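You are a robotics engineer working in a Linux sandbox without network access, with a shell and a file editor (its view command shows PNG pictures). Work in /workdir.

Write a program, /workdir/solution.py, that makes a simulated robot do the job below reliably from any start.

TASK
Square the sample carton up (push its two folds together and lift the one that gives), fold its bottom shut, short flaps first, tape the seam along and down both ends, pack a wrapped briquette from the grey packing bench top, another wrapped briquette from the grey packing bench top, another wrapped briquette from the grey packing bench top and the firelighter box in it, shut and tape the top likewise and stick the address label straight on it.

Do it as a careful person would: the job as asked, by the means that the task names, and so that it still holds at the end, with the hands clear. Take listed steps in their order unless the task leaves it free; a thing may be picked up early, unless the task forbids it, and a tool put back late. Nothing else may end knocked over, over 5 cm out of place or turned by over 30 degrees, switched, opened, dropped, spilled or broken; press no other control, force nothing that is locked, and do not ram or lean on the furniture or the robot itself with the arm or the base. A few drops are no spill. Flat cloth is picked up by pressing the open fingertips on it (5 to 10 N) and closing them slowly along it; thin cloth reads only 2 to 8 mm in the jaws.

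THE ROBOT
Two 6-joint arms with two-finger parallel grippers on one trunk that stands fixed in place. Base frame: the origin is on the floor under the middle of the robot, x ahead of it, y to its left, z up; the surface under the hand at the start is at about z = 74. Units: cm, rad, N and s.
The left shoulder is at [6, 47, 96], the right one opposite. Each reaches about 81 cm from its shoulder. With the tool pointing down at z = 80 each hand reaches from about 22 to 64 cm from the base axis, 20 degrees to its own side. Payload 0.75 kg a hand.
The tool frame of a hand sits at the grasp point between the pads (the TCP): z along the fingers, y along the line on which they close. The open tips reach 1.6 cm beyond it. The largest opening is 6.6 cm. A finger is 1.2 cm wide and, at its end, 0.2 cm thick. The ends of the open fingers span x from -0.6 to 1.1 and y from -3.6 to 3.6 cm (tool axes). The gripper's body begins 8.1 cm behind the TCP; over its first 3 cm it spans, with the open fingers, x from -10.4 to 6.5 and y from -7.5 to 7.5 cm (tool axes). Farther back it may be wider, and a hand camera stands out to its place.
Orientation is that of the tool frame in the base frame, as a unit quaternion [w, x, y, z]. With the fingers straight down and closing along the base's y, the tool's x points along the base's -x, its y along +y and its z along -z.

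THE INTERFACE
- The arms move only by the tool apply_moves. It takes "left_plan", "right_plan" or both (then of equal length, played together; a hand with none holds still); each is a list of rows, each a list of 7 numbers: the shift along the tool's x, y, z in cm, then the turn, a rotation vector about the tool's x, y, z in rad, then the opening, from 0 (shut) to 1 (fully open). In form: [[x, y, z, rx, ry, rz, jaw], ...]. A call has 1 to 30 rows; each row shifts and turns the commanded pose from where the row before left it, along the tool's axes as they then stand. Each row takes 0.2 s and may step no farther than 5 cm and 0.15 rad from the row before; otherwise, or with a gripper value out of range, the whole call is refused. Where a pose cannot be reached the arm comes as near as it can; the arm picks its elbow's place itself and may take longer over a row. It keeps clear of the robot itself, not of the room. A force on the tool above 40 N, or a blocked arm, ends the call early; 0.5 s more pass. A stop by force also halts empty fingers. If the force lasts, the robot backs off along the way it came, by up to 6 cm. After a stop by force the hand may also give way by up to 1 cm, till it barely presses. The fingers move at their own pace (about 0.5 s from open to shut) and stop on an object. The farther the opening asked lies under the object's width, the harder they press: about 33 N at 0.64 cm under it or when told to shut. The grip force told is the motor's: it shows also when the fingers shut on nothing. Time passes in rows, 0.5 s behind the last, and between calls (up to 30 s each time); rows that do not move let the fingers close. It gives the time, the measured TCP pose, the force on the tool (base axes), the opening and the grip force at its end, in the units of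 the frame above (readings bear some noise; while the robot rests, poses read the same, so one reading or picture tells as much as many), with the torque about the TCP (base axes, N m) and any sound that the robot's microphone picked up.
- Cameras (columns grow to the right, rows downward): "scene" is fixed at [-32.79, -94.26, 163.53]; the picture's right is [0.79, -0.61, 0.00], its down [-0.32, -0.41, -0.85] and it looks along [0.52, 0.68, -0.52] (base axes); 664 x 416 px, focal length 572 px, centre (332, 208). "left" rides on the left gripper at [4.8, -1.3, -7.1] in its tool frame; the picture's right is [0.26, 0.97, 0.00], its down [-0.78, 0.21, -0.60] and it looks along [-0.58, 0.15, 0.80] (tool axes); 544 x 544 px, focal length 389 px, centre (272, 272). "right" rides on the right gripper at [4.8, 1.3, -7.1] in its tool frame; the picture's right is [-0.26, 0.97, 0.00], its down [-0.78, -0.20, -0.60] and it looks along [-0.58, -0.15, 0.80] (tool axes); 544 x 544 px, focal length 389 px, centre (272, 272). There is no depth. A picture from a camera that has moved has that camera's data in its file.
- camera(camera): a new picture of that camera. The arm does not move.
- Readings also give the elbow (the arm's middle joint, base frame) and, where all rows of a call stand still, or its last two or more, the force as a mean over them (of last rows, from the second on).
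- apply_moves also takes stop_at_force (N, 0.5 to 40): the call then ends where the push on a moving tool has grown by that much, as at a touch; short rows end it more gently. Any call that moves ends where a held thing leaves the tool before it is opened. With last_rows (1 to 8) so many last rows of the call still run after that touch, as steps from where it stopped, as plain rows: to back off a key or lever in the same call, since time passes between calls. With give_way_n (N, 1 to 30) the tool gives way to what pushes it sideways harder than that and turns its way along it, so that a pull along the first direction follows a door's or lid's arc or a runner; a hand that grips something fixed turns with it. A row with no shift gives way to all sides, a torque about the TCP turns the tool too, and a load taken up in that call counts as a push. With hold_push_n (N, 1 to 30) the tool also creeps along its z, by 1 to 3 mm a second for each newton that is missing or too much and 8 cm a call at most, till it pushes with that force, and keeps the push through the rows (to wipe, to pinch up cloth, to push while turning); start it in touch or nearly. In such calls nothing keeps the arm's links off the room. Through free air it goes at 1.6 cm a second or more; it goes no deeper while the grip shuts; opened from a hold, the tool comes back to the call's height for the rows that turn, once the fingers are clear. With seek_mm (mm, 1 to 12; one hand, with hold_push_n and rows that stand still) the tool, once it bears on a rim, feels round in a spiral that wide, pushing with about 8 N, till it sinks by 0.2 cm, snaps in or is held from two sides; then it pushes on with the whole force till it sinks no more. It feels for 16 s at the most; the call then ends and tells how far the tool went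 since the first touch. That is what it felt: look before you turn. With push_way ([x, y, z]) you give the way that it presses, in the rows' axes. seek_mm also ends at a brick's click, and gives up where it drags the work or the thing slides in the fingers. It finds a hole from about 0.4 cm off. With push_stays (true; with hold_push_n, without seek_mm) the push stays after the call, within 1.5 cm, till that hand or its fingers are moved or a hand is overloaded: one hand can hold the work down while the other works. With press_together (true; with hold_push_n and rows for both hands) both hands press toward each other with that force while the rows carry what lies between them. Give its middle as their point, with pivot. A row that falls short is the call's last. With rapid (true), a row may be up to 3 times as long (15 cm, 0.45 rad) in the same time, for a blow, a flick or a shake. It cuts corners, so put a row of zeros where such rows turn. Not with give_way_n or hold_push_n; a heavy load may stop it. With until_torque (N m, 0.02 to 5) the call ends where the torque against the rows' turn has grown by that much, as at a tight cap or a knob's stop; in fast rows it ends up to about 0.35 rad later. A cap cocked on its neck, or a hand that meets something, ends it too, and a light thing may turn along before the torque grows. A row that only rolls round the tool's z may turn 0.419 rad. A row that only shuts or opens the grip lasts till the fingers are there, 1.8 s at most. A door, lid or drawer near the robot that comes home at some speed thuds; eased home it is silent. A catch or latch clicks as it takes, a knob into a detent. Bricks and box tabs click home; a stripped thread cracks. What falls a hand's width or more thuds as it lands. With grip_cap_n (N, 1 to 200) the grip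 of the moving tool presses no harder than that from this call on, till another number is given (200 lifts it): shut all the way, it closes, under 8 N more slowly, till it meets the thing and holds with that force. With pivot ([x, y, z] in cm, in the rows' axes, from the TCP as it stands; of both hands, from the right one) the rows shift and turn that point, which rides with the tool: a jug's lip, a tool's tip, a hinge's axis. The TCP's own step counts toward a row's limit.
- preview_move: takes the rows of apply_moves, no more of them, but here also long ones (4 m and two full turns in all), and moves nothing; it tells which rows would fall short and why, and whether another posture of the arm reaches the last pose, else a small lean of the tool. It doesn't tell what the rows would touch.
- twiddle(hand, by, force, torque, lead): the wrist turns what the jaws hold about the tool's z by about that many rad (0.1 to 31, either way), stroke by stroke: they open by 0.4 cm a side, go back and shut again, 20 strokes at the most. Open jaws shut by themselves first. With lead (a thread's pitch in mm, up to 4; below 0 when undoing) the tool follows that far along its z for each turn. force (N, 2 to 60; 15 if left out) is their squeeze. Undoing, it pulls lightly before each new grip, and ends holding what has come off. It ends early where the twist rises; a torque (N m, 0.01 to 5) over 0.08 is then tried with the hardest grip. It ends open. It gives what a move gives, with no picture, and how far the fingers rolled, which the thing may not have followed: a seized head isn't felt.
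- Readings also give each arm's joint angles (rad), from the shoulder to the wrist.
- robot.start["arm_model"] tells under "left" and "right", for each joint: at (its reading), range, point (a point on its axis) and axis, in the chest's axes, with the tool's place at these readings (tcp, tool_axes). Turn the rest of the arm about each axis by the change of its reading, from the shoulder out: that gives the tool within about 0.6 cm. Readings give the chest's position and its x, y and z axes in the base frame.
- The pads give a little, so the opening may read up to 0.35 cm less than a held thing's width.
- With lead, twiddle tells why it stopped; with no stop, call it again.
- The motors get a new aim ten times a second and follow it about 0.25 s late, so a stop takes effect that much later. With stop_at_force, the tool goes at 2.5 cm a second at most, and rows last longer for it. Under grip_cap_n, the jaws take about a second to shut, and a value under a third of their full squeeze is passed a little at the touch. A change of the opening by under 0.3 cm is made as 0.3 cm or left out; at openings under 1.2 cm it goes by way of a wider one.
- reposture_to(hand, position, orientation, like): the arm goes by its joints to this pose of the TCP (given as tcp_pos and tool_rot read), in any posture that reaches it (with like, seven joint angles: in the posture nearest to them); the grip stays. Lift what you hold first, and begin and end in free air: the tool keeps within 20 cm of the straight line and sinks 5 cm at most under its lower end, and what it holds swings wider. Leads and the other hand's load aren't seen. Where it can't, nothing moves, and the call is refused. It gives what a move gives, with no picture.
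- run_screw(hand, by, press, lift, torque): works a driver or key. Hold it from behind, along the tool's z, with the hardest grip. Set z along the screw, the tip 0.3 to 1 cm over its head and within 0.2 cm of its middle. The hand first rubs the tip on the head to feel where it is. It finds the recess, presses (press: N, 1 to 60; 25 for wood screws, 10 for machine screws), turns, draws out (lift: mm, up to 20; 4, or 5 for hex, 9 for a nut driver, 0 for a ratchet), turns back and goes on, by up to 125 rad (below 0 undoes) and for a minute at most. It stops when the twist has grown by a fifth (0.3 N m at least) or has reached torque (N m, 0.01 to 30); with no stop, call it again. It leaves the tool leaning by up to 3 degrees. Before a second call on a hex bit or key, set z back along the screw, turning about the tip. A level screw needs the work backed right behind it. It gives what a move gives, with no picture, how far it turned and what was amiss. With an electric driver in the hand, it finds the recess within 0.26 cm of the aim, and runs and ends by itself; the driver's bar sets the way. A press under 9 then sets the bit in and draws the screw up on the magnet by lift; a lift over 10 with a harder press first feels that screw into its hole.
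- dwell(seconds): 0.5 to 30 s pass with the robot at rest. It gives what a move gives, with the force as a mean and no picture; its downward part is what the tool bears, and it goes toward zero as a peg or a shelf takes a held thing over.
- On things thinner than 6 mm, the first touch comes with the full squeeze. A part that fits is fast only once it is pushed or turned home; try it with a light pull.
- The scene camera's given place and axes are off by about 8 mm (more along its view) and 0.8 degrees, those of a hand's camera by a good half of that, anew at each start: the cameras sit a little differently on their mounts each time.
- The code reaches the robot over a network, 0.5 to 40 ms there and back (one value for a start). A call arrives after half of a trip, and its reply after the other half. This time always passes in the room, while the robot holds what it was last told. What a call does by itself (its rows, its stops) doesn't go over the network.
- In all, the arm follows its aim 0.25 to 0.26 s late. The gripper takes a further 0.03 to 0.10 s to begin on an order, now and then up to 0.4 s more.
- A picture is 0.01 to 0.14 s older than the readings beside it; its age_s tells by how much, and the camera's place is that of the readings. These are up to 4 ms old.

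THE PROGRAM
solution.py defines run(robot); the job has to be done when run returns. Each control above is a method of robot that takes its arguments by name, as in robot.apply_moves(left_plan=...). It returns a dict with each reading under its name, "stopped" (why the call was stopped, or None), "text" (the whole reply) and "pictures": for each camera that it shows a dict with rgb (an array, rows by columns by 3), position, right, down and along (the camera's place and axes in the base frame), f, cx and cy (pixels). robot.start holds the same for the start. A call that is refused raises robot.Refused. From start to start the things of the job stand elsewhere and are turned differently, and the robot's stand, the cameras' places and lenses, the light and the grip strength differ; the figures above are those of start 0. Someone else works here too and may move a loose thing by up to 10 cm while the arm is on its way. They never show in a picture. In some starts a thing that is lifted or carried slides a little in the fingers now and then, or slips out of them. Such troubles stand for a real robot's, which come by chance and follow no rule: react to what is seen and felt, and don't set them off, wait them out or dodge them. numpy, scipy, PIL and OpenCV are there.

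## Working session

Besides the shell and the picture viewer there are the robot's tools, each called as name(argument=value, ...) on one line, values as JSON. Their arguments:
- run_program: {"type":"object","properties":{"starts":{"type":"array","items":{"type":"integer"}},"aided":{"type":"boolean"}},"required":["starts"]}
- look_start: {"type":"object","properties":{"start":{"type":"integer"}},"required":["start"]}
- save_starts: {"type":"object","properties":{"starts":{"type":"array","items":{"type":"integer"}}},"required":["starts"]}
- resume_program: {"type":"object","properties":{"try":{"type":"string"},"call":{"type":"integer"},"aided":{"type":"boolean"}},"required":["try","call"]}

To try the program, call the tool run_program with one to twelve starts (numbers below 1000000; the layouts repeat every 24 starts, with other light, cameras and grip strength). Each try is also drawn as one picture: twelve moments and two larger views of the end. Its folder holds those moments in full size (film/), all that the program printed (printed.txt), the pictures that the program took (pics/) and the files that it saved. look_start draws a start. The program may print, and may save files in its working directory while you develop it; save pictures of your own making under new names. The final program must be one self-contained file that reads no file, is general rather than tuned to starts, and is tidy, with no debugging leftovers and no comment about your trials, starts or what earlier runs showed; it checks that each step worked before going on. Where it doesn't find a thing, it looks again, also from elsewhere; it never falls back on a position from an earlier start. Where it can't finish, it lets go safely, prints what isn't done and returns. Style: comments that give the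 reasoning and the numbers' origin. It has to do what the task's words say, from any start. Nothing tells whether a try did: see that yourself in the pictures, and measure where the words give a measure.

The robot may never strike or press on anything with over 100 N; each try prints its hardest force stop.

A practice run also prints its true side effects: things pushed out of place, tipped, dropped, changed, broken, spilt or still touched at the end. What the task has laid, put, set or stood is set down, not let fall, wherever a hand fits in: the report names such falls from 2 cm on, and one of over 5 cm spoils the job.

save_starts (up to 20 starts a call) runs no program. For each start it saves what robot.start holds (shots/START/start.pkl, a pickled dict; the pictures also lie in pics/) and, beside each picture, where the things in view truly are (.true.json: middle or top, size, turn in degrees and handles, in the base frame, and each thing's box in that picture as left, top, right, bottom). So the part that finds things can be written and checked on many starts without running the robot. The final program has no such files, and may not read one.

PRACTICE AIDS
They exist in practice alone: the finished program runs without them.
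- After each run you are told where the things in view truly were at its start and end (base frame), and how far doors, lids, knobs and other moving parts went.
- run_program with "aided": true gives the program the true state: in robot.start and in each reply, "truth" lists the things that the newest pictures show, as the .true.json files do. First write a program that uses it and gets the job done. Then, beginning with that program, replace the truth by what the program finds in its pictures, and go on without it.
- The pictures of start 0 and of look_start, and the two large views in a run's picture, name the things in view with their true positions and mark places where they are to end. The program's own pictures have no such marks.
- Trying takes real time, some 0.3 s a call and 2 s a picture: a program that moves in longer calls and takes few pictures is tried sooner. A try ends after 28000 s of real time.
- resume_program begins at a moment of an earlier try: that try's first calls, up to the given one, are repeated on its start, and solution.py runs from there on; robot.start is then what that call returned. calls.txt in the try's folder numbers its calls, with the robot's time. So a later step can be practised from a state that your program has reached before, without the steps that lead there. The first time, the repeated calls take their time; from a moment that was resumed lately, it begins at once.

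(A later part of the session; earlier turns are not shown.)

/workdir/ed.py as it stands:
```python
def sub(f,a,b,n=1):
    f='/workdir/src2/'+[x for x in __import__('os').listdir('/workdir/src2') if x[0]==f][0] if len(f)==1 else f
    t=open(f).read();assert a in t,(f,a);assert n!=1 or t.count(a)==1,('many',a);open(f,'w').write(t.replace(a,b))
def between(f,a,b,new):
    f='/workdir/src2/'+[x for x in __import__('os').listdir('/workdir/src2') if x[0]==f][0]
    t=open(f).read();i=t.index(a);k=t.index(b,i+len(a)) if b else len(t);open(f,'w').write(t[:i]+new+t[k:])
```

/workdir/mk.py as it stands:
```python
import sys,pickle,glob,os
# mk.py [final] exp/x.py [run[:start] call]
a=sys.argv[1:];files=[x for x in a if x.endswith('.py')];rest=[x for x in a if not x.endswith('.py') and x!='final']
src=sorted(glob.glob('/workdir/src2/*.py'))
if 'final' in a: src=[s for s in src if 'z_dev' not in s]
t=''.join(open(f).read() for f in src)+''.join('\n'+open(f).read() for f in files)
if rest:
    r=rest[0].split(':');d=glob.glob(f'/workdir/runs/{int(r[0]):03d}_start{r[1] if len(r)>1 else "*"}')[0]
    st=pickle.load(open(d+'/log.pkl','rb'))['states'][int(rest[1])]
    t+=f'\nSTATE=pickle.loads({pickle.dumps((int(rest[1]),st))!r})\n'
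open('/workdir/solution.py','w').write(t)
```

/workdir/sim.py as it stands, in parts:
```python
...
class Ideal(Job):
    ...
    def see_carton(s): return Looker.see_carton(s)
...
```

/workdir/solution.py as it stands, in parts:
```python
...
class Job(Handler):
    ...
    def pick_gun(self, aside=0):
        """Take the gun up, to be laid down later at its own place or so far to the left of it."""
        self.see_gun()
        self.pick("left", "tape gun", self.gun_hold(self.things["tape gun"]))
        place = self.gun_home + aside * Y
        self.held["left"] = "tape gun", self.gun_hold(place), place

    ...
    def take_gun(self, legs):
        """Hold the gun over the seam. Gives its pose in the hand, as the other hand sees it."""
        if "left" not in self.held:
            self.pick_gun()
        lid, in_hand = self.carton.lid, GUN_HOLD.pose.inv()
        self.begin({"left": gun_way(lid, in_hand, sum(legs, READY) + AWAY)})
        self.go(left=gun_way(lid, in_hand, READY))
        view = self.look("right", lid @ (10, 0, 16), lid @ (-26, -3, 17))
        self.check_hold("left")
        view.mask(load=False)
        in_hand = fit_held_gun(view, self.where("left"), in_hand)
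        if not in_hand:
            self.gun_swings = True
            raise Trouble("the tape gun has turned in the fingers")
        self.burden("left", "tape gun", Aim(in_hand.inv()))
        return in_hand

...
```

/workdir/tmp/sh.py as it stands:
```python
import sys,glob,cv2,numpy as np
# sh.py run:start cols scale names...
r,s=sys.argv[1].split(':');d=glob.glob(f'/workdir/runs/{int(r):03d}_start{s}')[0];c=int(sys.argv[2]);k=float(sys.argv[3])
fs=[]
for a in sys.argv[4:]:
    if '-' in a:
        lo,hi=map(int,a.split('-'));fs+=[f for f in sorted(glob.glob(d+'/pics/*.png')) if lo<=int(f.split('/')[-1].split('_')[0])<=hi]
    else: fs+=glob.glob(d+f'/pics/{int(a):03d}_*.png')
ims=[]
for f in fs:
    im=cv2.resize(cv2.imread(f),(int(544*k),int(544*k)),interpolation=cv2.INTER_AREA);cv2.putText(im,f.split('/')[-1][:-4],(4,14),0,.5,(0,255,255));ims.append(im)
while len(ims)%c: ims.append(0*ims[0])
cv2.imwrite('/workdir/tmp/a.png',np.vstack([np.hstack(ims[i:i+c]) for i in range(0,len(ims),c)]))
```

```bash
cd /workdir; sed 's/<[^>]*>//g' runs/117_start253/out.txt | cut -c1-170; cat runs/117_start253/printed.txt;  python3 tmp/sh.py 117:253 8 .33 0-999; grep -n "== .*square\|drag" tmp/o0 | head -2; for i in 1 2; do PYTHONHASHSEED=0 ./py sim.py 33 | grep -a "drag\|hash"; [ $i = 1 ] && mv src2 src2n && cp -r tmp/src2_115 src2; done; rm -rf src2; mv src2n src2
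```

```text
#76 reposture left [ 0.    0.01  0.    0.01 -0.   -0.    0.  ]
#77 reposture right [ 0.    0.02  0.    0.01 -0.    0.    0.  ]
# 95 seek ('[61.3 21.2 76.9]', '[-0.0 1.0 0.0]', '[0.0 0.0 1.0]') [59.2, 30.4, 76.9] 92.0 0
  NO ROOM grasp the tape gun [-8]  l/4: joint2 r0 -0.9; leaflet r3 s1 -2.7;
  NO ROOM roll it [3, -1, (1, 1), .Pose object at 0x7f81863926d0>]  l/25: joint2 r0 -5.9; carton r14 s19 -2.0; leaflet r3 s1 -2.7;
  NO ROOM roll it [3, 1, (1, 1), .Pose object at 0x7f81863926d0>]  l/25: carton r5 s17 0.6; leaflet r3 s6 -2.5;
  NO ROOM roll it [3, 1, (1, 1), .Pose object at 0x7f81863926d0>]  l/25: carton r0 s17 -1.7; leaflet r3 s6 -2.2;
  NO ROOM roll it [3, -1, (1, 1), .Pose object at 0x7f81863926d0>]  l/25: wrist 0.7; carton r0 s12 -1.9; leaflet r3 s0 -1.9;
   get at the fallen tape gun [10, -90] 1.6  l/18:
# 104 seek ('[51.0 26.9 76.9]', '[-0.0 1.0 0.0]', '[0.0 0.0 1.0]') [48.8, 36.1, 76.9] 92.0 0
   grasp the tape gun [-4] 0.6  l/4: carton r1 s12 0.6;
  #107 tape gun [51.0 26.9 92.2] err [0.1 0.1 0.2]
  #110 tape gun [51.0 26.9 92.2] err [0.1 0.1 0.2]
   grasp the tape gun [0] 0.5  l/4: carton r3 s20 0.5;
   swing the tape gun round [array([6., 8., 0.]), 1] 0.3  l/18: carton r0 s36 0.3;
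   grasp the tape gun [-4] 2.0  l/4:
   swing the tape gun round [array([6., 0., 0.]), 1] 0.7  l/21: wrist 0.7;
  #125 tape gun [27.5 48.0 13.7] err [0.1 0.1 -0.3]
  #137 carton [36.2 18.6 61.2] 89 [90 90 90 90] sh 0.77 err [-0.0 0.2 0.0 -0.1] true 88 [91 98 91 98]
   drag [29 26 110] [29 29 110]
   drag [29 29 110] [33 31 81]
END hash 684034
   drag [29 26 110] [29 29 110]
   drag [29 29 110] [33 31 81]
END hash 684034
```

View /workdir/tmp/a.png

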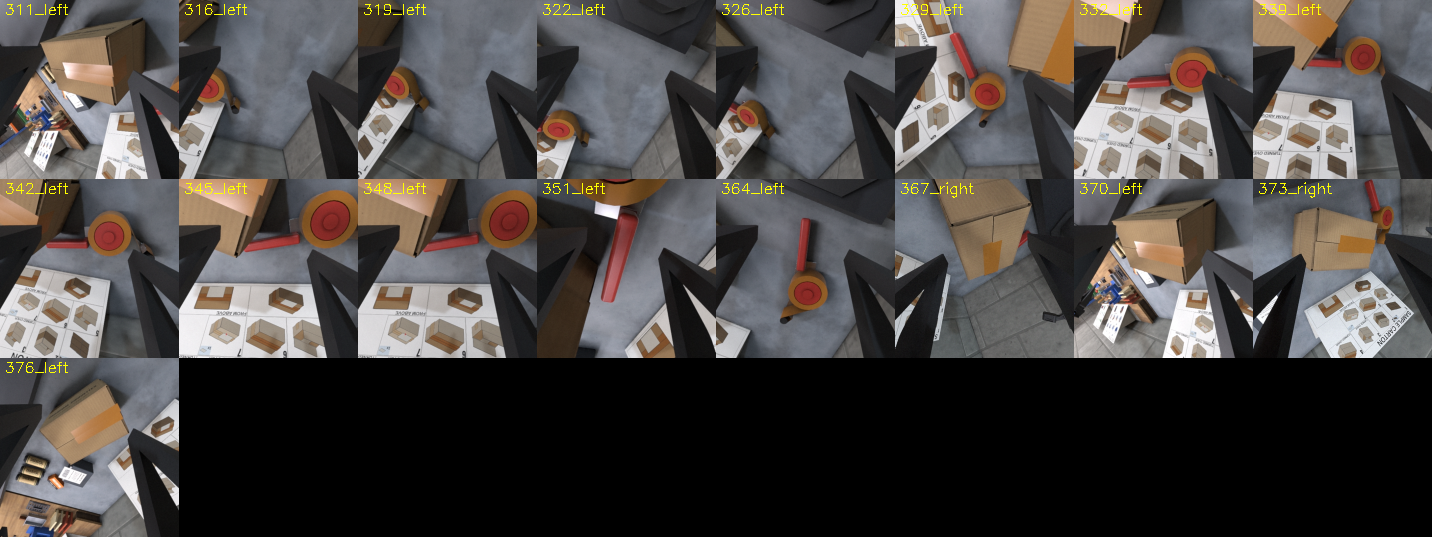

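```bash
cd /workdir; cat > tmp/e1.py <<'E'
from ed import *
sub('j','''        if "left" not in self.held:
            self.pick_gun()
        lid, in_hand''','''        fetched = self.gun_fell
        if "left" not in self.held:
            self.pick_gun()
        if fetched:  # that may have nudged the carton
            self.see_carton()
        lid, in_hand''')
E
PYTHONPATH=. python3 tmp/e1.py; (./py sim.py 24 33 | grep -a "FAIL\|END" > tmp/o0 2>&1 & timeout 60 ./py tmp/rg.py 1 8 "[6,3,2,0]" 5 > tmp/o1 2>&1; wait); cat tmp/o0; grep -c ^ok tmp/o1; grep -v ^ok tmp/o1
python3 mk.py final; for f in src2/[a-j]*.py; do awk -v f=${f:5:1} 'length>100{print f":"NR": "$0}' $f; done; python3 tmp/same.py | tail -1; cp solution.py tmp/final_118.py; rm -rf tmp/src2_118; cp -r src2 tmp/src2_118; grep -n -i "start [0-9]\|run [0-9]\|trial\|pickle\|open(" solution.py
```

```text
END 629 134.7
END hash 471249
END 599 136.6
END hash 99977
40
unused ['run']
```

run_program(starts=[261,262,263,264,265,266,267,268,269,270,271,272])

```text
start 261: the program ran to its end; ended at 1756 s after 754 calls; force stops 0; side effects: none; picture: runs/118_start261/film.png
truly, at the start (base frame, cm): wrapped briquette middle [34.2, 14.8, 75.9], turned 20.0 degrees; sample carton inside top [33.8, 45.1, 81.8], turned -95.0 degrees; wrapped briquette middle [39.9, 5.9, 75.9], turned -11.0 degrees; wrapped briquette middle [40.5, -14.0, 75.9], turned -13.0 degrees; firelighter box middle [48.7, -3.4, 75.5], turned -15.0 degrees; address label middle [57.1, 12.7, 81.5], turned -100.0 degrees; ash pan middle [49.7, -48.0, 75.8], turned -90.0 degrees; sample carton left wall middle [38.5, 48.2, 74.8], turned to 2.0 degrees (shut 90.0, open 0.0); sample carton left top flap middle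 [47.0, 47.6, 74.8], turned to 0.0 degrees (shut 90.0, open 0.0); sample carton front top flap middle [47.1, 44.0, 74.2], turned to 0.0 degrees (shut 90.0, open 0.0); sample carton left bottom flap middle [30.1, 48.9, 74.8], turned to 0.0 degrees (shut 90.0, open 0.0); sample carton back wall middle [37.1, 29.8, 75.1], turned to 178.0 degrees (shut 90.0, open 0.0); sample carton front bottom flap middle [29.4, 45.4, 74.2], turned to 0.0 degrees (shut 90.0, open 0.0); stove frame middle [60.3, -66.0, 81.5], turned -90.0 degrees; sample carton back top flap middle [45.9, 29.1, 75.1], turned to 0.0 degrees (shut 90.0, open 0.0); sample carton back bottom flap middle [28.2, 30.5, 75.1], turned to 0.0 degrees (shut 90.0, open 0.0)
truly, at the end (base frame, cm): sample carton middle [44.0, 22.5, 79.2], turned -126.0 degrees; address label middle [35.1, 28.6, 84.5], turned -37.0 degrees; sample carton back top flap middle [34.5, 29.1, 84.3], turned to 90.0 degrees (shut 90.0, open 0.0); sample carton front top flap middle [40.9, 24.8, 84.3], turned to 90.2 degrees (shut 90.0, open 0.0); sample carton back wall middle [31.4, 31.3, 79.2], turned to 91.4 degrees (shut 90.0, open 0.0); sample carton right top flap middle [33.3, 21.0, 83.9], turned to 89.9 degrees (shut 90.0, open 0.0); sample carton right wall middle [31.1, 17.9, 79.2], turned to 88.6 degrees (shut 90.0, open 0.0); grate middle [49.0, -33.2, 74.8], turned 0.0 degrees; ash pan middle [49.7, -48.0, 75.8], turned -90.0 degrees; narrow clay tile middle [61.9, -35.5, 79.0], turned -90.0 degrees
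truly, parts that move: sample carton left wall turns from 90 (shut) to 0 (open) degrees: 2 at the start, 2 to 135 on the way, 88.6 at the end; sample carton left top flap turns from 90 (shut) to 0 (open) degrees: 0 at the start, 0 to 139.8 on the way, 89.9 at the end; sample carton front top flap turns from 90 (shut) to 0 (open) degrees: 0 at the start, -76.8 to 90.3 on the way, 90.2 at the end; sample carton left bottom flap turns from 90 (shut) to 0 (open) degrees: 0 at the start, 0 to 172 on the way, 89.7 at the end; sample carton back wall turns from 90 (shut) to 0 (open) degrees: 178 at the start, 45 to 178 on the way, 91.4 at the end; sample carton front bottom flap turns from 90 (shut) to 0 (open) degrees: 0 at the start, -0.1 to 90.5 on the way, 90 at the end; sample carton back top flap turns from 90 (shut) to 0 (open) degrees: 0 at the start, -2.1 to 90.3 on the way, 90 at the end; sample carton back bottom flap turns from 90 (shut) to 0 (open) degrees: 0 at the start, 0 to 90.5 on the way, 90 at the end
The carton is packed, taped and labelled.

start 262: the program ran to its end; ended at 1764 s after 742 calls; force stops 0; side effects: none; picture: runs/118_start262/film.png
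truly, at the start (base frame, cm): sample carton middle [34.5, 36.5, 74.2], turned -90.0 degrees; wrapped briquette middle [27.0, 3.5, 75.9], turned 0.0 degrees; sample carton inside top [30.0, 36.5, 81.8], turned -90.0 degrees; wrapped briquette middle [27.0, -3.9, 75.9], turned 2.0 degrees; wrapped briquette middle [27.0, -11.3, 75.9], turned 4.0 degrees; firelighter box middle [38.6, -18.4, 75.5], turned -83.0 degrees; address label middle [44.5, 0.5, 81.5], turned -90.0 degrees; sample carton left wall middle [34.5, 40.0, 74.8], turned to 2.0 degrees (shut 90.0, open 0.0); sample carton left top flap middle [43.0, 40.0, 74.8], turned to 0.0 degrees (shut 90.0, open 0.0); sample carton left bottom flap middle [26.0, 40.0, 74.8], turned to 0.0 degrees (shut 90.0, open 0.0); sample carton front top flap middle [43.4, 36.5, 74.2], turned to 0.0 degrees (shut 90.0, open 0.0); sample carton front bottom flap middle [25.6, 36.5, 74.2], turned to 0.0 degrees (shut 90.0, open 0.0); label feeder middle [47.1, 0.5, 77.7], turned -90.0 degrees; red tape gun middle [35.9, 61.9, 76.9], turned 10.0 degrees; sample carton back wall middle [34.5, 21.5, 75.1], turned to 178.0 degrees (shut 90.0, open 0.0); sample carton back top flap middle [43.4, 21.5, 75.1], turned to 0.0 degrees (shut 90.0, open 0.0)
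truly, at the end (base frame, cm): sample carton middle [42.4, 21.9, 79.2], turned -110.0 degrees; address label middle [32.4, 25.5, 84.5], turned -20.0 degrees; sample carton left top flap middle [37.8, 31.4, 83.9], turned to 89.9 degrees (shut 90.0, open 0.0); sample carton back top flap middle [31.5, 25.8, 84.3], turned to 90.1 degrees (shut 90.0, open 0.0); sample carton front top flap middle [38.8, 23.3, 84.3], turned to 90.2 degrees (shut 90.0, open 0.0); sample carton left wall middle [39.0, 35.0, 79.2], turned to 89.3 degrees (shut 90.0, open 0.0); sample carton back wall middle [27.9, 27.1, 79.2], turned to 90.7 degrees (shut 90.0, open 0.0); sample carton right top flap middle [32.6, 17.6, 83.9], turned to 89.9 degrees (shut 90.0, open 0.0); grate middle [39.0, -43.2, 74.8], turned 0.0 degrees; narrow clay tile middle [51.9, -45.5, 79.0], turned -90.0 degrees; narrow clay tile middle [55.3, -45.5, 79.0], turned -90.0 degrees; ash pan middle [39.7, -58.0, 75.8], turned -90.0 degrees; red tape gun middle [36.5, 61.8, 76.9], turned 10.0 degrees; sample carton right wall middle [31.3, 14.0, 79.2], turned to 89.3 degrees (shut 90.0, open 0.0); wide clay tile middle [58.7, -45.5, 79.0], turned -90.0 degrees; slotted block middle [57.0, -45.5, 75.3], turned -90.0 degrees
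truly, parts that move: sample carton left wall turns from 90 (shut) to 0 (open) degrees: 2 at the start, 2 to 135 on the way, 89.3 at the end; sample carton left top flap turns from 90 (shut) to 0 (open) degrees: 0 at the start, 0 to 137.4 on the way, 89.9 at the end; sample carton left bottom flap turns from 90 (shut) to 0 (open) degrees: 0 at the start, 0 to 172 on the way, 89.7 at the end; sample carton front top flap turns from 90 (shut) to 0 (open) degrees: 0 at the start, -77.5 to 90.3 on the way, 90.2 at the end; sample carton front bottom flap turns from 90 (shut) to 0 (open) degrees: 0 at the start, -1.4 to 90.6 on the way, 90 at the end; sample carton back wall turns from 90 (shut) to 0 (open) degrees: 178 at the start, 45 to 178 on the way, 90.7 at the end; sample carton back top flap turns from 90 (shut) to 0 (open) degrees: 0 at the start, -1.9 to 90.3 on the way, 90.1 at the end; sample carton back bottom flap turns from 90 (shut) to 0 (open) degrees: 0 at the start, -1.4 to 90.7 on the way, 90 at the end
The carton is packed, taped and labelled.

start 263: the simulator could not run this start; take another

start 264: the program ran to its end; ended at 1834 s after 771 calls; force stops 0; side effects: none; picture: runs/118_start264/film.png
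truly, at the start (base frame, cm): wrapped briquette middle [32.6, -2.4, 75.9], turned -4.0 degrees; sample carton inside top [33.7, 42.7, 81.8], turned -61.0 degrees; wrapped briquette middle [33.3, 13.9, 75.9], turned -12.0 degrees; wrapped briquette middle [37.5, 5.4, 75.9], turned -2.0 degrees; firelighter box middle [48.8, -8.9, 75.5], turned 163.0 degrees; address label middle [54.8, 13.0, 81.5], turned -128.0 degrees; sample carton left wall middle [35.9, 48.0, 74.8], turned to 2.0 degrees (shut 90.0, open 0.0); sample carton left top flap middle [43.3, 52.1, 74.8], turned to 0.0 degrees (shut 90.0, open 0.0); sample carton front top flap middle [45.4, 49.2, 74.2], turned to 0.0 degrees (shut 90.0, open 0.0); sample carton left bottom flap middle [28.5, 43.8, 74.8], turned to 0.0 degrees (shut 90.0, open 0.0); sample carton front bottom flap middle [29.8, 40.6, 74.2], turned to 0.0 degrees (shut 90.0, open 0.0); sample carton back wall middle [44.9, 31.8, 75.1], turned to 178.0 degrees (shut 90.0, open 0.0); sample carton back top flap middle [52.7, 36.1, 75.1], turned to 0.0 degrees (shut 90.0, open 0.0); sample carton back bottom flap middle [37.1, 27.5, 75.1], turned to 0.0 degrees (shut 90.0, open 0.0); sample carton right bottom flap middle [39.2, 24.6, 74.4], turned to -0.0 degrees (shut 90.0, open 0.0); label feeder middle [56.8, 11.4, 77.7], turned -128.0 degrees
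truly, at the end (base frame, cm): sample carton middle [46.4, 32.3, 79.2], turned -119.0 degrees; address label middle [36.8, 37.5, 84.5], turned -29.0 degrees; sample carton back top flap middle [36.2, 37.7, 84.3], turned to 90.1 degrees (shut 90.0, open 0.0); sample carton front top flap middle [43.1, 34.1, 84.3], turned to 90.2 degrees (shut 90.0, open 0.0); sample carton right top flap middle [36.1, 29.5, 83.9], turned to 89.9 degrees (shut 90.0, open 0.0); sample carton back wall middle [32.9, 39.5, 79.2], turned to 90.8 degrees (shut 90.0, open 0.0); sample carton left wall middle [45.0, 45.7, 79.2], turned to 89.2 degrees (shut 90.0, open 0.0); sample carton right wall middle [34.3, 26.1, 79.2], turned to 89.2 degrees (shut 90.0, open 0.0); grate middle [49.0, -33.2, 74.8], turned 0.0 degrees; ash pan middle [49.8, -48.0, 75.8], turned -90.0 degrees; narrow clay tile middle [61.9, -35.5, 79.0], turned -90.0 degrees
truly, parts that move: sample carton left wall turns from 90 (shut) to 0 (open) degrees: 2 at the start, 2 to 135 on the way, 89.2 at the end; sample carton left top flap turns from 90 (shut) to 0 (open) degrees: 0 at the start, 0 to 137.5 on the way, 89.9 at the end; sample carton front top flap turns from 90 (shut) to 0 (open) degrees: 0 at the start, -75.8 to 90.3 on the way, 90.2 at the end; sample carton left bottom flap turns from 90 (shut) to 0 (open) degrees: 0 at the start, 0 to 172 on the way, 89.7 at the end; sample carton front bottom flap turns from 90 (shut) to 0 (open) degrees: 0 at the start, -1.5 to 90.5 on the way, 90 at the end; sample carton back wall turns from 90 (shut) to 0 (open) degrees: 178 at the start, 45 to 178 on the way, 90.8 at the end; sample carton back top flap turns from 90 (shut) to 0 (open) degrees: 0 at the start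, -2 to 90.3 on the way, 90.1 at the end; sample carton back bottom flap turns from 90 (shut) to 0 (open) degrees: 0 at the start, -1.5 to 90.5 on the way, 90 at the end
The carton is packed, taped and labelled.

start 265: the program ran to its end; ended at 1812 s after 767 calls; force stops 0; side effects: none; picture: runs/118_start265/film.png
truly, at the start (base frame, cm): wrapped briquette middle [33.4, -3.9, 75.9], turned 9.0 degrees; sample carton inside top [35.1, 31.1, 81.8], turned -129.0 degrees; wrapped briquette middle [26.4, -24.0, 75.9], turned -24.0 degrees; wrapped briquette middle [28.3, -13.4, 75.9], turned 15.0 degrees; firelighter box middle [46.8, -29.1, 75.5], turned -163.0 degrees; address label middle [46.7, -6.7, 81.5], turned -77.0 degrees; sample carton back top flap middle [36.1, 11.1, 75.1], turned to 0.0 degrees (shut 90.0, open 0.0); sample carton back wall middle [29.2, 16.6, 75.1], turned to 178.0 degrees (shut 90.0, open 0.0); sample carton front top flap middle [45.5, 22.8, 74.2], turned to 0.0 degrees (shut 90.0, open 0.0); sample carton left top flap middle [47.4, 25.8, 74.8], turned to 0.0 degrees (shut 90.0, open 0.0); sample carton left wall middle [40.7, 31.1, 74.8], turned to 2.0 degrees (shut 90.0, open 0.0); sample carton back bottom flap middle [22.2, 22.2, 75.1], turned to 0.0 degrees (shut 90.0, open 0.0); sample carton front bottom flap middle [31.6, 33.9, 74.2], turned to 0.0 degrees (shut 90.0, open 0.0); sample carton left bottom flap middle [34.1, 36.4, 74.8], turned to 0.0 degrees (shut 90.0, open 0.0); label feeder middle [49.2, -6.1, 77.7], turned -77.0 degrees; carton leaflet middle [70.9, 18.2, 87.3], turned -94.0 degrees
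truly, at the end (base frame, cm): wrapped briquette middle [39.0, 28.1, 76.6], turned -25.0 degrees; address label middle [33.1, 21.7, 84.5], turned -27.0 degrees; sample carton left top flap middle [39.0, 27.6, 83.9], turned to 89.9 degrees (shut 90.0, open 0.0); sample carton back top flap middle [32.3, 22.4, 84.3], turned to 90.2 degrees (shut 90.0, open 0.0); sample carton left wall middle [40.6, 31.0, 79.2], turned to 89.1 degrees (shut 90.0, open 0.0); sample carton front top flap middle [39.4, 19.4, 84.3], turned to 90.2 degrees (shut 90.0, open 0.0); sample carton back wall middle [28.8, 24.0, 79.2], turned to 90.9 degrees (shut 90.0, open 0.0); sample carton right top flap middle [32.7, 14.2, 83.9], turned to 89.9 degrees (shut 90.0, open 0.0); grate middle [39.0, -53.2, 74.8], turned 0.0 degrees; narrow clay tile middle [51.9, -55.5, 79.0], turned -90.0 degrees; red tape gun middle [46.7, 55.4, 76.9], turned 31.0 degrees; narrow clay tile middle [55.3, -55.5, 79.0], turned -90.0 degrees; sample carton right wall middle [31.1, 10.8, 79.2], turned to 89.1 degrees (shut 90.0, open 0.0); wide clay tile middle [58.7, -55.5, 79.0], turned -90.0 degrees
truly, parts that move: sample carton back top flap turns from 90 (shut) to 0 (open) degrees: 0 at the start, -2.1 to 90.3 on the way, 90.2 at the end; sample carton back wall turns from 90 (shut) to 0 (open) degrees: 178 at the start, 45 to 178 on the way, 90.9 at the end; sample carton front top flap turns from 90 (shut) to 0 (open) degrees: 0 at the start, -77.6 to 90.3 on the way, 90.2 at the end; sample carton left top flap turns from 90 (shut) to 0 (open) degrees: 0 at the start, 0 to 137.9 on the way, 89.9 at the end; sample carton left wall turns from 90 (shut) to 0 (open) degrees: 2 at the start, 2 to 135 on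 the way, 89.1 at the end; sample carton back bottom flap turns from 90 (shut) to 0 (open) degrees: 0 at the start, -1.5 to 90.7 on the way, 90 at the end; sample carton front bottom flap turns from 90 (shut) to 0 (open) degrees: 0 at the start, -1.5 to 90.5 on the way, 90 at the end; sample carton left bottom flap turns from 90 (shut) to 0 (open) degrees: 0 at the start, 0 to 172 on the way, 89.7 at the end
The carton is packed, taped and labelled.

start 266: the program ran to its end; ended at 1769 s after 758 calls; force stops 0; side effects: none; picture: runs/118_start266/film.png
truly, at the start (base frame, cm): sample carton middle [41.8, 22.4, 74.2], turned -125.0 degrees; wrapped briquette middle [34.4, -30.0, 75.9], turned -69.0 degrees; sample carton inside top [38.1, 24.9, 81.8], turned -125.0 degrees; wrapped briquette middle [27.1, -6.3, 75.9], turned -9.0 degrees; wrapped briquette middle [29.2, -13.7, 75.9], turned 6.0 degrees; firelighter box middle [48.7, -27.7, 75.5], turned -171.0 degrees; address label middle [44.1, -13.2, 81.5], turned -82.0 degrees; sample carton left wall middle [43.8, 25.2, 74.8], turned to 2.0 degrees (shut 90.0, open 0.0); sample carton left top flap middle [50.7, 20.4, 74.8], turned to 0.0 degrees (shut 90.0, open 0.0); sample carton left bottom flap middle [36.8, 30.1, 74.8], turned to 0.0 degrees (shut 90.0, open 0.0); sample carton front top flap middle [49.0, 17.3, 74.2], turned to 0.0 degrees (shut 90.0, open 0.0); sample carton front bottom flap middle [34.5, 27.5, 74.2], turned to 0.0 degrees (shut 90.0, open 0.0); label feeder middle [46.6, -12.8, 77.7], turned -82.0 degrees; sample carton back wall middle [33.2, 10.1, 75.1], turned to 178.0 degrees (shut 90.0, open 0.0); sample carton back top flap middle [40.4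, 5.0, 75.1], turned to 0.0 degrees (shut 90.0, open 0.0); sample carton right top flap middle [38.1, 2.3, 74.4], turned to -0.0 degrees (shut 90.0, open 0.0)
truly, at the end (base frame, cm): sample carton middle [43.8, 17.6, 79.2], turned -118.0 degrees; address label middle [34.1, 22.4, 84.5], turned -27.0 degrees; sample carton left top flap middle [40.4, 27.6, 83.9], turned to 89.9 degrees (shut 90.0, open 0.0); sample carton back top flap middle [33.5, 22.8, 84.3], turned to 90.1 degrees (shut 90.0, open 0.0); sample carton left wall middle [42.1, 31.0, 79.2], turned to 89.1 degrees (shut 90.0, open 0.0); sample carton front top flap middle [40.5, 19.4, 84.3], turned to 90.2 degrees (shut 90.0, open 0.0); sample carton back wall middle [30.1, 24.5, 79.2], turned to 90.9 degrees (shut 90.0, open 0.0); sample carton right top flap middle [33.5, 14.5, 83.9], turned to 89.9 degrees (shut 90.0, open 0.0); grate middle [39.0, -53.2, 74.8], turned 0.0 degrees; red tape gun middle [45.2, 55.2, 76.9], turned 32.0 degrees; narrow clay tile middle [51.9, -55.5, 79.0], turned -90.0 degrees; narrow clay tile middle [55.3, -55.5, 79.0], turned -90.0 degrees; sample carton right wall middle [31.8, 11.1, 79.2], turned to 89.1 degrees (shut 90.0, open 0.0); wide clay tile middle [58.7, -55.5, 79.0], turned -90.0 degrees; label feeder middle [46.6, -12.8, 77.7], turned -82.0 degrees
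truly, parts that move: sample carton left wall turns from 90 (shut) to 0 (open) degrees: 2 at the start, 2 to 135 on the way, 89.1 at the end; sample carton left top flap turns from 90 (shut) to 0 (open) degrees: 0 at the start, 0 to 137.6 on the way, 89.9 at the end; sample carton left bottom flap turns from 90 (shut) to 0 (open) degrees: 0 at the start, 0 to 172 on the way, 89.7 at the end; sample carton front top flap turns from 90 (shut) to 0 (open) degrees: 0 at the start, -79.3 to 90.3 on the way, 90.2 at the end; sample carton front bottom flap turns from 90 (shut) to 0 (open) degrees: 0 at the start, -1.5 to 90.5 on the way, 90 at the end; sample carton back wall turns from 90 (shut) to 0 (open) degrees: 178 at the start, 45 to 178 on the way, 90.9 at the end; sample carton back top flap turns from 90 (shut) to 0 (open) degrees: 0 at the start, -2.3 to 90.3 on the way, 90.1 at the end; sample carton right top flap turns from 90 (shut) to 0 (open) degrees: -0 at the start, -0 to 137.5 on the way, 89.9 at the end
The carton is packed, taped and labelled.

start 267: the program ran to its end; ended at 1784 s after 762 calls; force stops 0; side effects: none; picture: runs/118_start267/film.png
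truly, at the start (base frame, cm): wrapped briquette middle [29.9, -13.8, 75.9], turned -15.0 degrees; sample carton inside top [34.6, 29.6, 81.8], turned -78.0 degrees; wrapped briquette middle [27.6, -25.0, 75.9], turned -136.0 degrees; wrapped briquette middle [26.5, -3.2, 75.9], turned -23.0 degrees; firelighter box middle [40.0, -24.5, 75.5], turned -141.0 degrees; address label middle [47.0, -10.4, 81.5], turned -53.0 degrees; sample carton back wall middle [42.2, 15.9, 75.1], turned to 178.0 degrees (shut 90.0, open 0.0); sample carton back bottom flap middle [33.5, 14.0, 75.1], turned to 0.0 degrees (shut 90.0, open 0.0); label feeder middle [49.1, -8.8, 77.7], turned -53.0 degrees; sample carton right wall middle [42.9, 12.4, 74.4], turned to 2.0 degrees (shut 90.0, open 0.0); sample carton back top flap middle [50.8, 17.8, 75.1], turned to 0.0 degrees (shut 90.0, open 0.0); sample carton left wall middle [38.2, 34.0, 74.8], turned to 2.0 degrees (shut 90.0, open 0.0); sample carton front bottom flap middle [30.3, 28.6, 74.2], turned to 0.0 degrees (shut 90.0, open 0.0); sample carton right bottom flap middle [34.6, 10.6, 74.4], turned to -0.0 degrees (shut 90.0, open 0.0); sample carton left bottom flap middle [29.9, 32.1, 74.8], turned to 0.0 degrees (shut 90.0, open 0.0); sample carton front top flap middle [47.6, 32.5, 74.2], turned to 0.0 degrees (shut 90.0, open 0.0)
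truly, at the end (base frame, cm): address label middle [33.5, 22.3, 84.5], turned -26.0 degrees; sample carton left top flap middle [39.4, 27.9, 83.9], turned to 89.9 degrees (shut 90.0, open 0.0); sample carton back top flap middle [32.6, 23.0, 84.3], turned to 90.1 degrees (shut 90.0, open 0.0); sample carton left wall middle [41.1, 31.3, 79.2], turned to 89.6 degrees (shut 90.0, open 0.0); sample carton front top flap middle [39.6, 19.6, 84.3], turned to 90.2 degrees (shut 90.0, open 0.0); sample carton back wall middle [29.2, 24.7, 79.2], turned to 90.4 degrees (shut 90.0, open 0.0); sample carton right top flap middle [32.8, 14.7, 83.9], turned to 89.9 degrees (shut 90.0, open 0.0); red tape gun middle [38.8, 53.1, 76.9], turned 16.0 degrees; grate middle [39.0, -53.2, 74.8], turned 0.0 degrees; narrow clay tile middle [51.9, -55.5, 79.0], turned -90.0 degrees; narrow clay tile middle [55.3, -55.5, 79.0], turned -90.0 degrees; sample carton right wall middle [31.1, 11.3, 79.2], turned to 89.6 degrees (shut 90.0, open 0.0); wide clay tile middle [58.7, -55.5, 79.0], turned -90.0 degrees
truly, parts that move: sample carton back wall turns from 90 (shut) to 0 (open) degrees: 178 at the start, 45 to 178 on the way, 90.4 at the end; sample carton back bottom flap turns from 90 (shut) to 0 (open) degrees: 0 at the start, 0 to 90.6 on the way, 90 at the end; sample carton right wall turns from 90 (shut) to 0 (open) degrees: 2 at the start, 2 to 135 on the way, 89.6 at the end; sample carton back top flap turns from 90 (shut) to 0 (open) degrees: 0 at the start, -1.6 to 90.3 on the way, 90.1 at the end; sample carton left wall turns from 90 (shut) to 0 (open) degrees: 2 at the start, 2 to 135 on the way, 89.6 at the end; sample carton front bottom flap turns from 90 (shut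) to 0 (open) degrees: 0 at the start, 0 to 90.5 on the way, 90 at the end; sample carton right bottom flap turns from 90 (shut) to 0 (open) degrees: -0 at the start, -0 to 172 on the way, 89.7 at the end; sample carton left bottom flap turns from 90 (shut) to 0 (open) degrees: 0 at the start, 0 to 172 on the way, 89.7 at the end
The carton is packed, taped and labelled.

start 268: the program ran to its end; ended at 1822 s after 785 calls; force stops 0; side effects: none; picture: runs/118_start268/film.png
truly, at the start (base frame, cm): wrapped briquette middle [30.6, -28.8, 75.9], turned -1.0 degrees; sample carton inside top [36.2, 27.3, 81.8], turned -119.0 degrees; wrapped briquette middle [30.7, -13.9, 75.9], turned -124.0 degrees; wrapped briquette middle [28.6, -36.3, 75.9], turned 19.0 degrees; firelighter box middle [53.0, -23.4, 75.5], turned -9.0 degrees; address label middle [44.7, -10.5, 81.5], turned -96.0 degrees; sample carton back wall middle [32.7, 12.0, 75.1], turned to 178.0 degrees (shut 90.0, open 0.0); sample carton right wall middle [31.0, 8.9, 74.4], turned to 2.0 degrees (shut 90.0, open 0.0); sample carton back top flap middle [40.4, 7.7, 75.1], turned to 0.0 degrees (shut 90.0, open 0.0); sample carton right top flap middle [38.4, 4.8, 74.4], turned to -0.0 degrees (shut 90.0, open 0.0); sample carton back bottom flap middle [25.0, 16.4, 75.1], turned to 0.0 degrees (shut 90.0, open 0.0); label feeder middle [47.3, -10.8, 77.7], turned -96.0 degrees; sample carton front top flap middle [47.8, 20.7, 74.2], turned to 0.0 degrees (shut 90.0, open 0.0); sample carton left wall middle [41.8, 28.1, 74.8], turned to 2.0 degrees (shut 90.0, open 0.0); sample carton front bottom flap middle [32.3, 29.4, 74.2], turned to 0.0 degrees (shut 90.0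, open 0.0); sample carton left top flap middle [49.2, 24.0, 74.8], turned to 0.0 degrees (shut 90.0, open 0.0)
truly, at the end (base frame, cm): address label middle [33.4, 21.9, 84.5], turned -24.0 degrees; sample carton left top flap middle [39.4, 27.4, 83.9], turned to 89.9 degrees (shut 90.0, open 0.0); sample carton back top flap middle [32.8, 22.3, 84.3], turned to 90.0 degrees (shut 90.0, open 0.0); sample carton front top flap middle [39.8, 19.1, 84.3], turned to 90.2 degrees (shut 90.0, open 0.0); sample carton back wall middle [29.3, 23.9, 79.2], turned to 90.1 degrees (shut 90.0, open 0.0); red tape gun middle [35.7, 52.2, 76.9], turned 16.0 degrees; sample carton right top flap middle [33.2, 14.0, 83.9], turned to 89.9 degrees (shut 90.0, open 0.0); grate middle [39.0, -58.2, 74.8], turned 0.0 degrees; narrow clay tile middle [51.9, -60.5, 79.0], turned -90.0 degrees; sample carton right wall middle [31.6, 10.6, 79.2], turned to 89.9 degrees (shut 90.0, open 0.0); narrow clay tile middle [55.3, -60.5, 79.0], turned -90.0 degrees
truly, parts that move: sample carton back wall turns from 90 (shut) to 0 (open) degrees: 178 at the start, 45 to 178 on the way, 90.1 at the end; sample carton right wall turns from 90 (shut) to 0 (open) degrees: 2 at the start, 2 to 135 on the way, 89.9 at the end; sample carton back top flap turns from 90 (shut) to 0 (open) degrees: 0 at the start, -2.2 to 90.3 on the way, 90 at the end; sample carton right top flap turns from 90 (shut) to 0 (open) degrees: -0 at the start, -0 to 139.5 on the way, 89.9 at the end; sample carton back bottom flap turns from 90 (shut) to 0 (open) degrees: 0 at the start, 0 to 90.5 on the way, 90 at the end; sample carton front top flap turns from 90 (shut) to 0 (open) degrees: 0 at the start, -77.4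 to 90.3 on the way, 90.2 at the end; sample carton left wall turns from 90 (shut) to 0 (open) degrees: 2 at the start, 2 to 135 on the way, 89.9 at the end; sample carton front bottom flap turns from 90 (shut) to 0 (open) degrees: 0 at the start, 0 to 90.5 on the way, 90 at the end
Trying to stick the label on: the controller broke the call off; the robot may have moved.
The carton is packed, taped and labelled.

start 269: the program ran to its end; ended at 2100 s after 919 calls; force stops 0; side effects: none; picture: runs/118_start269/film.png
truly, at the start (base frame, cm): wrapped briquette middle [40.6, -33.5, 75.9], turned -116.0 degrees; sample carton inside top [26.8, 27.9, 81.8], turned -77.0 degrees; wrapped briquette middle [30.7, -17.7, 75.9], turned -5.0 degrees; wrapped briquette middle [26.8, -2.2, 75.9], turned 12.0 degrees; firelighter box middle [43.0, -22.2, 75.5], turned 2.0 degrees; address label middle [45.1, -7.6, 81.5], turned -107.0 degrees; label feeder middle [47.6, -8.3, 77.7], turned -107.0 degrees; sample carton back wall middle [34.4, 14.2, 75.1], turned to 178.0 degrees (shut 90.0, open 0.0); sample carton back bottom flap middle [25.8, 12.3, 75.1], turned to 0.0 degrees (shut 90.0, open 0.0); sample carton right wall middle [35.2, 10.8, 74.4], turned to 2.0 degrees (shut 90.0, open 0.0); sample carton back top flap middle [43.1, 16.2, 75.1], turned to 0.0 degrees (shut 90.0, open 0.0); sample carton right top flap middle [43.5, 12.6, 74.4], turned to -0.0 degrees (shut 90.0, open 0.0); sample carton front bottom flap middle [22.5, 26.9, 74.2], turned to 0.0 degrees (shut 90.0, open 0.0); sample carton left wall middle [30.4, 32.3, 74.8], turned to 2.0 degrees (shut 90.0, open 0.0); sample carton left bottom flap middle [22.1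, 30.4, 74.8], turned to 0.0 degrees (shut 90.0, open 0.0); sample carton front top flap middle [39.9, 30.8, 74.2], turned to 0.0 degrees (shut 90.0, open 0.0)
truly, at the end (base frame, cm): address label middle [31.7, 21.6, 84.5], turned -12.0 degrees; sample carton left top flap middle [36.4, 28.4, 83.9], turned to 89.9 degrees (shut 90.0, open 0.0); sample carton back top flap middle [31.0, 21.9, 84.3], turned to 90.0 degrees (shut 90.0, open 0.0); sample carton left wall middle [37.1, 32.1, 79.2], turned to 89.2 degrees (shut 90.0, open 0.0); sample carton front top flap middle [38.6, 20.5, 84.3], turned to 90.2 degrees (shut 90.0, open 0.0); sample carton back wall middle [27.2, 22.8, 79.2], turned to 90.8 degrees (shut 90.0, open 0.0); sample carton right top flap middle [33.1, 14.0, 83.9], turned to 89.9 degrees (shut 90.0, open 0.0); sample carton left bottom flap middle [36.4, 28.4, 74.5], turned to 89.7 degrees (shut 90.0, open 0.0); grate middle [39.0, -53.2, 74.8], turned 0.0 degrees; red tape gun middle [43.9, 54.7, 76.9], turned 25.0 degrees; narrow clay tile middle [51.9, -55.5, 79.0], turned -90.0 degrees; narrow clay tile middle [55.3, -55.5, 79.0], turned -90.0 degrees; sample carton right wall middle [32.4, 10.3, 79.2], turned to 89.2 degrees (shut 90.0, open 0.0); wide clay tile middle [58.7, -55.5, 79.0], turned -90.0 degrees
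truly, parts that move: sample carton back wall turns from 90 (shut) to 0 (open) degrees: 178 at the start, 45 to 178 on the way, 90.8 at the end; sample carton back bottom flap turns from 90 (shut) to 0 (open) degrees: 0 at the start, -1.3 to 90.6 on the way, 90 at the end; sample carton right wall turns from 90 (shut) to 0 (open) degrees: 2 at the start, 2 to 135 on the way, 89.2 at the end; sample carton back top flap turns from 90 (shut) to 0 (open) degrees: 0 at the start, -2.1 to 90.3 on the way, 90 at the end; sample carton right top flap turns from 90 (shut) to 0 (open) degrees: -0 at the start, -0 to 137.5 on the way, 89.9 at the end; sample carton front bottom flap turns from 90 (shut) to 0 (open) degrees: 0 at the start, -1.5 to 90.5 on the way, 90 at the end; sample carton left wall turns from 90 (shut) to 0 (open) degrees: 2 at the start, 2 to 135 on the way, 89.2 at the end; sample carton left bottom flap turns from 90 (shut) to 0 (open) degrees: 0 at the start, 0 to 172 on the way, 89.7 at the end
Trying to tape the bottom: stopped in row 14 (left hand): the held thing left the tool; the commanded pose is now the measured one.
Trying to tape the bottom: the tape gun is no longer where it was.
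Trying to tape the bottom: the tape gun is no longer where it was.
Trying to tape the top: stopped in row 11 (left hand): the held thing left the tool; the commanded pose is now the measured one.
Trying to tape the top: stopped in row 30 (left hand): the held thing left the tool; the commanded pose is now the measured one.
The carton is packed, taped and labelled.

start 270: the program ran to its end; ended at 1788 s after 759 calls; force stops 0; side effects: none; picture: runs/118_start270/film.png
truly, at the start (base frame, cm): wrapped briquette middle [26.7, -7.5, 75.9], turned -23.0 degrees; sample carton inside top [24.1, 17.2, 81.8], turned -53.0 degrees; wrapped briquette middle [34.6, -29.3, 75.9], turned 175.0 degrees; wrapped briquette middle [26.5, -17.8, 75.9], turned 23.0 degrees; firelighter box middle [37.7, -38.4, 75.5], turned 110.0 degrees; address label middle [46.8, -18.2, 81.5], turned -103.0 degrees; sample carton back wall middle [36.6, 7.8, 75.1], turned to 178.0 degrees (shut 90.0, open 0.0); label feeder middle [49.4, -18.8, 77.7], turned -103.0 degrees; sample carton back bottom flap middle [29.5, 2.5, 75.1], turned to 0.0 degrees (shut 90.0, open 0.0); sample carton back top flap middle [43.8, 13.1, 75.1], turned to 0.0 degrees (shut 90.0, open 0.0); sample carton left wall middle [25.6, 22.7, 74.8], turned to 2.0 degrees (shut 90.0, open 0.0); sample carton front bottom flap middle [20.6, 14.6, 74.2], turned to 0.0 degrees (shut 90.0, open 0.0); sample carton front top flap middle [34.8, 25.2, 74.2], turned to 0.0 degrees (shut 90.0, open 0.0); sample carton left bottom flap middle [18.8, 17.6, 74.8], turned to 0.0 degrees (shut 90.0, open 0.0); sample carton left top flap middle [32.4, 27.8, 74.8], turned to 0.0 degrees (shut 90.0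, open 0.0); carton leaflet middle [70.9, 3.4, 87.3], turned -91.0 degrees
truly, at the end (base frame, cm): sample carton middle [42.6, 15.6, 79.2], turned -109.0 degrees; address label middle [32.4, 18.5, 84.5], turned -19.0 degrees; sample carton left top flap middle [37.8, 25.1, 83.9], turned to 89.9 degrees (shut 90.0, open 0.0); sample carton back top flap middle [31.7, 19.4, 84.3], turned to 90.0 degrees (shut 90.0, open 0.0); sample carton left wall middle [39.0, 28.7, 79.2], turned to 89.8 degrees (shut 90.0, open 0.0); sample carton front top flap middle [39.0, 16.9, 84.3], turned to 90.2 degrees (shut 90.0, open 0.0); red tape gun middle [41.5, 45.4, 76.9], turned 21.0 degrees; sample carton back wall middle [28.1, 20.6, 79.2], turned to 90.2 degrees (shut 90.0, open 0.0); sample carton right top flap middle [32.9, 11.2, 83.9], turned to 89.9 degrees (shut 90.0, open 0.0); label feeder middle [49.4, -18.8, 77.7], turned -103.0 degrees; grate middle [39.0, -63.2, 74.8], turned 0.0 degrees; narrow clay tile middle [51.9, -65.5, 79.0], turned -90.0 degrees
truly, parts that move: sample carton back wall turns from 90 (shut) to 0 (open) degrees: 178 at the start, 45 to 178 on the way, 90.2 at the end; sample carton back bottom flap turns from 90 (shut) to 0 (open) degrees: 0 at the start, -1.3 to 90.5 on the way, 90 at the end; sample carton back top flap turns from 90 (shut) to 0 (open) degrees: 0 at the start, -2 to 90.3 on the way, 90 at the end; sample carton left wall turns from 90 (shut) to 0 (open) degrees: 2 at the start, 2 to 135 on the way, 89.8 at the end; sample carton front bottom flap turns from 90 (shut) to 0 (open) degrees: 0 at the start, -1.2 to 90.5 on the way, 90 at the end; sample carton front top flap turns from 90 (shut) to 0 (open) degrees: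 0 at the start, -77.8 to 90.3 on the way, 90.2 at the end; sample carton left bottom flap turns from 90 (shut) to 0 (open) degrees: 0 at the start, 0 to 172 on the way, 89.7 at the end; sample carton left top flap turns from 90 (shut) to 0 (open) degrees: 0 at the start, 0 to 135.1 on the way, 89.9 at the end
The carton is packed, taped and labelled.

start 271: the program ran to its end; ended at 1851 s after 786 calls; force stops 0; side effects: none; picture: runs/118_start271/film.png
truly, at the start (base frame, cm): wrapped briquette middle [33.7, 16.0, 75.9], turned -38.0 degrees; sample carton inside top [47.8, 38.8, 81.8], turned -73.0 degrees; wrapped briquette middle [34.0, 6.7, 75.9], turned 5.0 degrees; wrapped briquette middle [41.8, -4.4, 75.9], turned -4.0 degrees; firelighter box middle [40.1, -15.7, 75.5], turned 70.0 degrees; address label middle [55.2, 7.3, 81.5], turned -76.0 degrees; sample carton left bottom flap middle [42.9, 41.0, 74.8], turned to 0.0 degrees (shut 90.0, open 0.0); sample carton front bottom flap middle [43.6, 37.5, 74.2], turned to 0.0 degrees (shut 90.0, open 0.0); sample carton back bottom flap middle [47.8, 23.1, 75.1], turned to 0.0 degrees (shut 90.0, open 0.0); sample carton left wall middle [51.1, 43.4, 74.8], turned to 2.0 degrees (shut 90.0, open 0.0); sample carton back wall middle [56.3, 25.7, 75.1], turned to 178.0 degrees (shut 90.0, open 0.0); label feeder middle [57.7, 7.9, 77.7], turned -76.0 degrees; sample carton left top flap middle [59.2, 45.8, 74.8], turned to 0.0 degrees (shut 90.0, open 0.0); sample carton front top flap middle [60.6, 42.6, 74.2], turned to 0.0 degrees (shut 90.0, open 0.0); sample carton back top flap middle [64.9, 28.2, 75.1], turned to 0.0 degrees (shut 90.0, open 0.0)
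truly, at the end (base frame, cm): sample carton middle [41.5, 19.5, 79.2], turned -114.0 degrees; address label middle [31.8, 23.7, 84.5], turned -24.0 degrees; sample carton back top flap middle [31.0, 24.1, 84.3], turned to 90.1 degrees (shut 90.0, open 0.0); sample carton front top flap middle [38.0, 21.0, 84.3], turned to 90.2 degrees (shut 90.0, open 0.0); sample carton back wall middle [27.5, 25.7, 79.2], turned to 90.3 degrees (shut 90.0, open 0.0); sample carton right top flap middle [31.5, 15.9, 83.9], turned to 89.9 degrees (shut 90.0, open 0.0); grate middle [49.0, -33.2, 74.8], turned 0.0 degrees; ash pan middle [49.7, -48.0, 75.8], turned -90.0 degrees; sample carton right wall middle [29.9, 12.4, 79.2], turned to 89.7 degrees (shut 90.0, open 0.0); narrow clay tile middle [61.9, -35.5, 79.0], turned -90.0 degrees
truly, parts that move: sample carton left bottom flap turns from 90 (shut) to 0 (open) degrees: 0 at the start, 0 to 172 on the way, 89.7 at the end; sample carton front bottom flap turns from 90 (shut) to 0 (open) degrees: 0 at the start, -1.5 to 90.5 on the way, 90 at the end; sample carton back bottom flap turns from 90 (shut) to 0 (open) degrees: 0 at the start, -1.5 to 90.5 on the way, 90 at the end; sample carton left wall turns from 90 (shut) to 0 (open) degrees: 2 at the start, 2 to 135 on the way, 89.7 at the end; sample carton back wall turns from 90 (shut) to 0 (open) degrees: 178 at the start, 45 to 178 on the way, 90.3 at the end; sample carton left top flap turns from 90 (shut) to 0 (open) degrees: 0 at the start, 0 to 136.1 on the way, 89.9 at the end; sample carton front top flap turns from 90 (shut) to 0 (open) degrees: 0 at the start, -78.9 to 90.3 on the way, 90.2 at the end; sample carton back top flap turns from 90 (shut) to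 0 (open) degrees: 0 at the start, -1.7 to 90.3 on the way, 90.1 at the end
The carton is packed, taped and labelled.

start 272: the program ran to its end; ended at 1814 s after 781 calls; force stops 0; side effects: none; picture: runs/118_start272/film.png
truly, at the start (base frame, cm): sample carton middle [42.7, 26.5, 74.2], turned -90.0 degrees; wrapped briquette middle [27.1, -3.6, 75.9], turned -11.0 degrees; sample carton inside top [38.2, 26.5, 81.8], turned -90.0 degrees; wrapped briquette middle [32.7, -31.5, 75.9], turned -8.0 degrees; wrapped briquette middle [30.0, -14.3, 75.9], turned 30.0 degrees; firelighter box middle [38.2, -23.3, 75.5], turned 3.0 degrees; address label middle [42.7, -9.0, 81.5], turned -108.0 degrees; label feeder middle [45.1, -9.8, 77.7], turned -108.0 degrees; sample carton back bottom flap middle [33.9, 11.5, 75.1], turned to 0.0 degrees (shut 90.0, open 0.0); sample carton right bottom flap middle [34.3, 7.9, 74.4], turned to -0.0 degrees (shut 90.0, open 0.0); sample carton right wall middle [42.8, 7.9, 74.4], turned to 2.0 degrees (shut 90.0, open 0.0); sample carton back wall middle [42.7, 11.5, 75.1], turned to 178.0 degrees (shut 90.0, open 0.0); sample carton front bottom flap middle [33.8, 26.4, 74.2], turned to 0.0 degrees (shut 90.0, open 0.0); sample carton right top flap middle [51.2, 8.0, 74.4], turned to -0.0 degrees (shut 90.0, open 0.0); sample carton left bottom flap middle [34.2, 30.0, 74.8], turned to 0.0 degrees (shut 90.0, open 0.0); sample carton back top flap middle [51.6, 11.5, 75.1], turned to 0.0 degrees (shut 90.0, open 0.0)
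truly, at the end (base frame, cm): address label middle [33.3, 21.7, 84.5], turned -26.0 degrees; sample carton back top flap middle [32.4, 22.3, 84.3], turned to 89.9 degrees (shut 90.0, open 0.0); sample carton left wall middle [40.7, 30.8, 79.2], turned to 89.8 degrees (shut 90.0, open 0.0); sample carton front top flap middle [39.4, 19.0, 84.3], turned to 90.2 degrees (shut 90.0, open 0.0); sample carton back wall middle [29.0, 24.0, 79.2], turned to 90.2 degrees (shut 90.0, open 0.0); red tape gun middle [39.2, 51.2, 76.9], turned 18.0 degrees; sample carton right top flap middle [32.7, 14.1, 83.9], turned to 89.9 degrees (shut 90.0, open 0.0); grate middle [39.0, -53.2, 74.8], turned 0.0 degrees; narrow clay tile middle [51.9, -55.5, 79.0], turned -90.0 degrees; narrow clay tile middle [55.3, -55.5, 79.0], turned -90.0 degrees; sample carton right wall middle [31.0, 10.6, 79.2], turned to 89.8 degrees (shut 90.0, open 0.0); wide clay tile middle [58.7, -55.5, 79.0], turned -90.0 degrees
truly, parts that move: sample carton back bottom flap turns from 90 (shut) to 0 (open) degrees: 0 at the start, -1.3 to 90.5 on the way, 90 at the end; sample carton right bottom flap turns from 90 (shut) to 0 (open) degrees: -0 at the start, -0 to 172 on the way, 89.7 at the end; sample carton right wall turns from 90 (shut) to 0 (open) degrees: 2 at the start, 2 to 135 on the way, 89.8 at the end; sample carton back wall turns from 90 (shut) to 0 (open) degrees: 178 at the start, 45 to 178 on the way, 90.2 at the end; sample carton front bottom flap turns from 90 (shut) to 0 (open) degrees: 0 at the start, -1.5 to 90.6 on the way, 90 at the end; sample carton right top flap turns from 90 (shut) to 0 (open) degrees: -0 at the start, -0 to 140 on the way, 89.9 at the end; sample carton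 left bottom flap turns from 90 (shut) to 0 (open) degrees: 0 at the start, 0 to 172 on the way, 89.7 at the end; sample carton back top flap turns from 90 (shut) to 0 (open) degrees: 0 at the start, -2.1 to 90.3 on the way, 89.9 at the end
Trying to pack the firelighter box: stopped in row 7 (right hand): the held thing left the tool; the commanded pose is now the measured one.
The carton is packed, taped and labelled.
```

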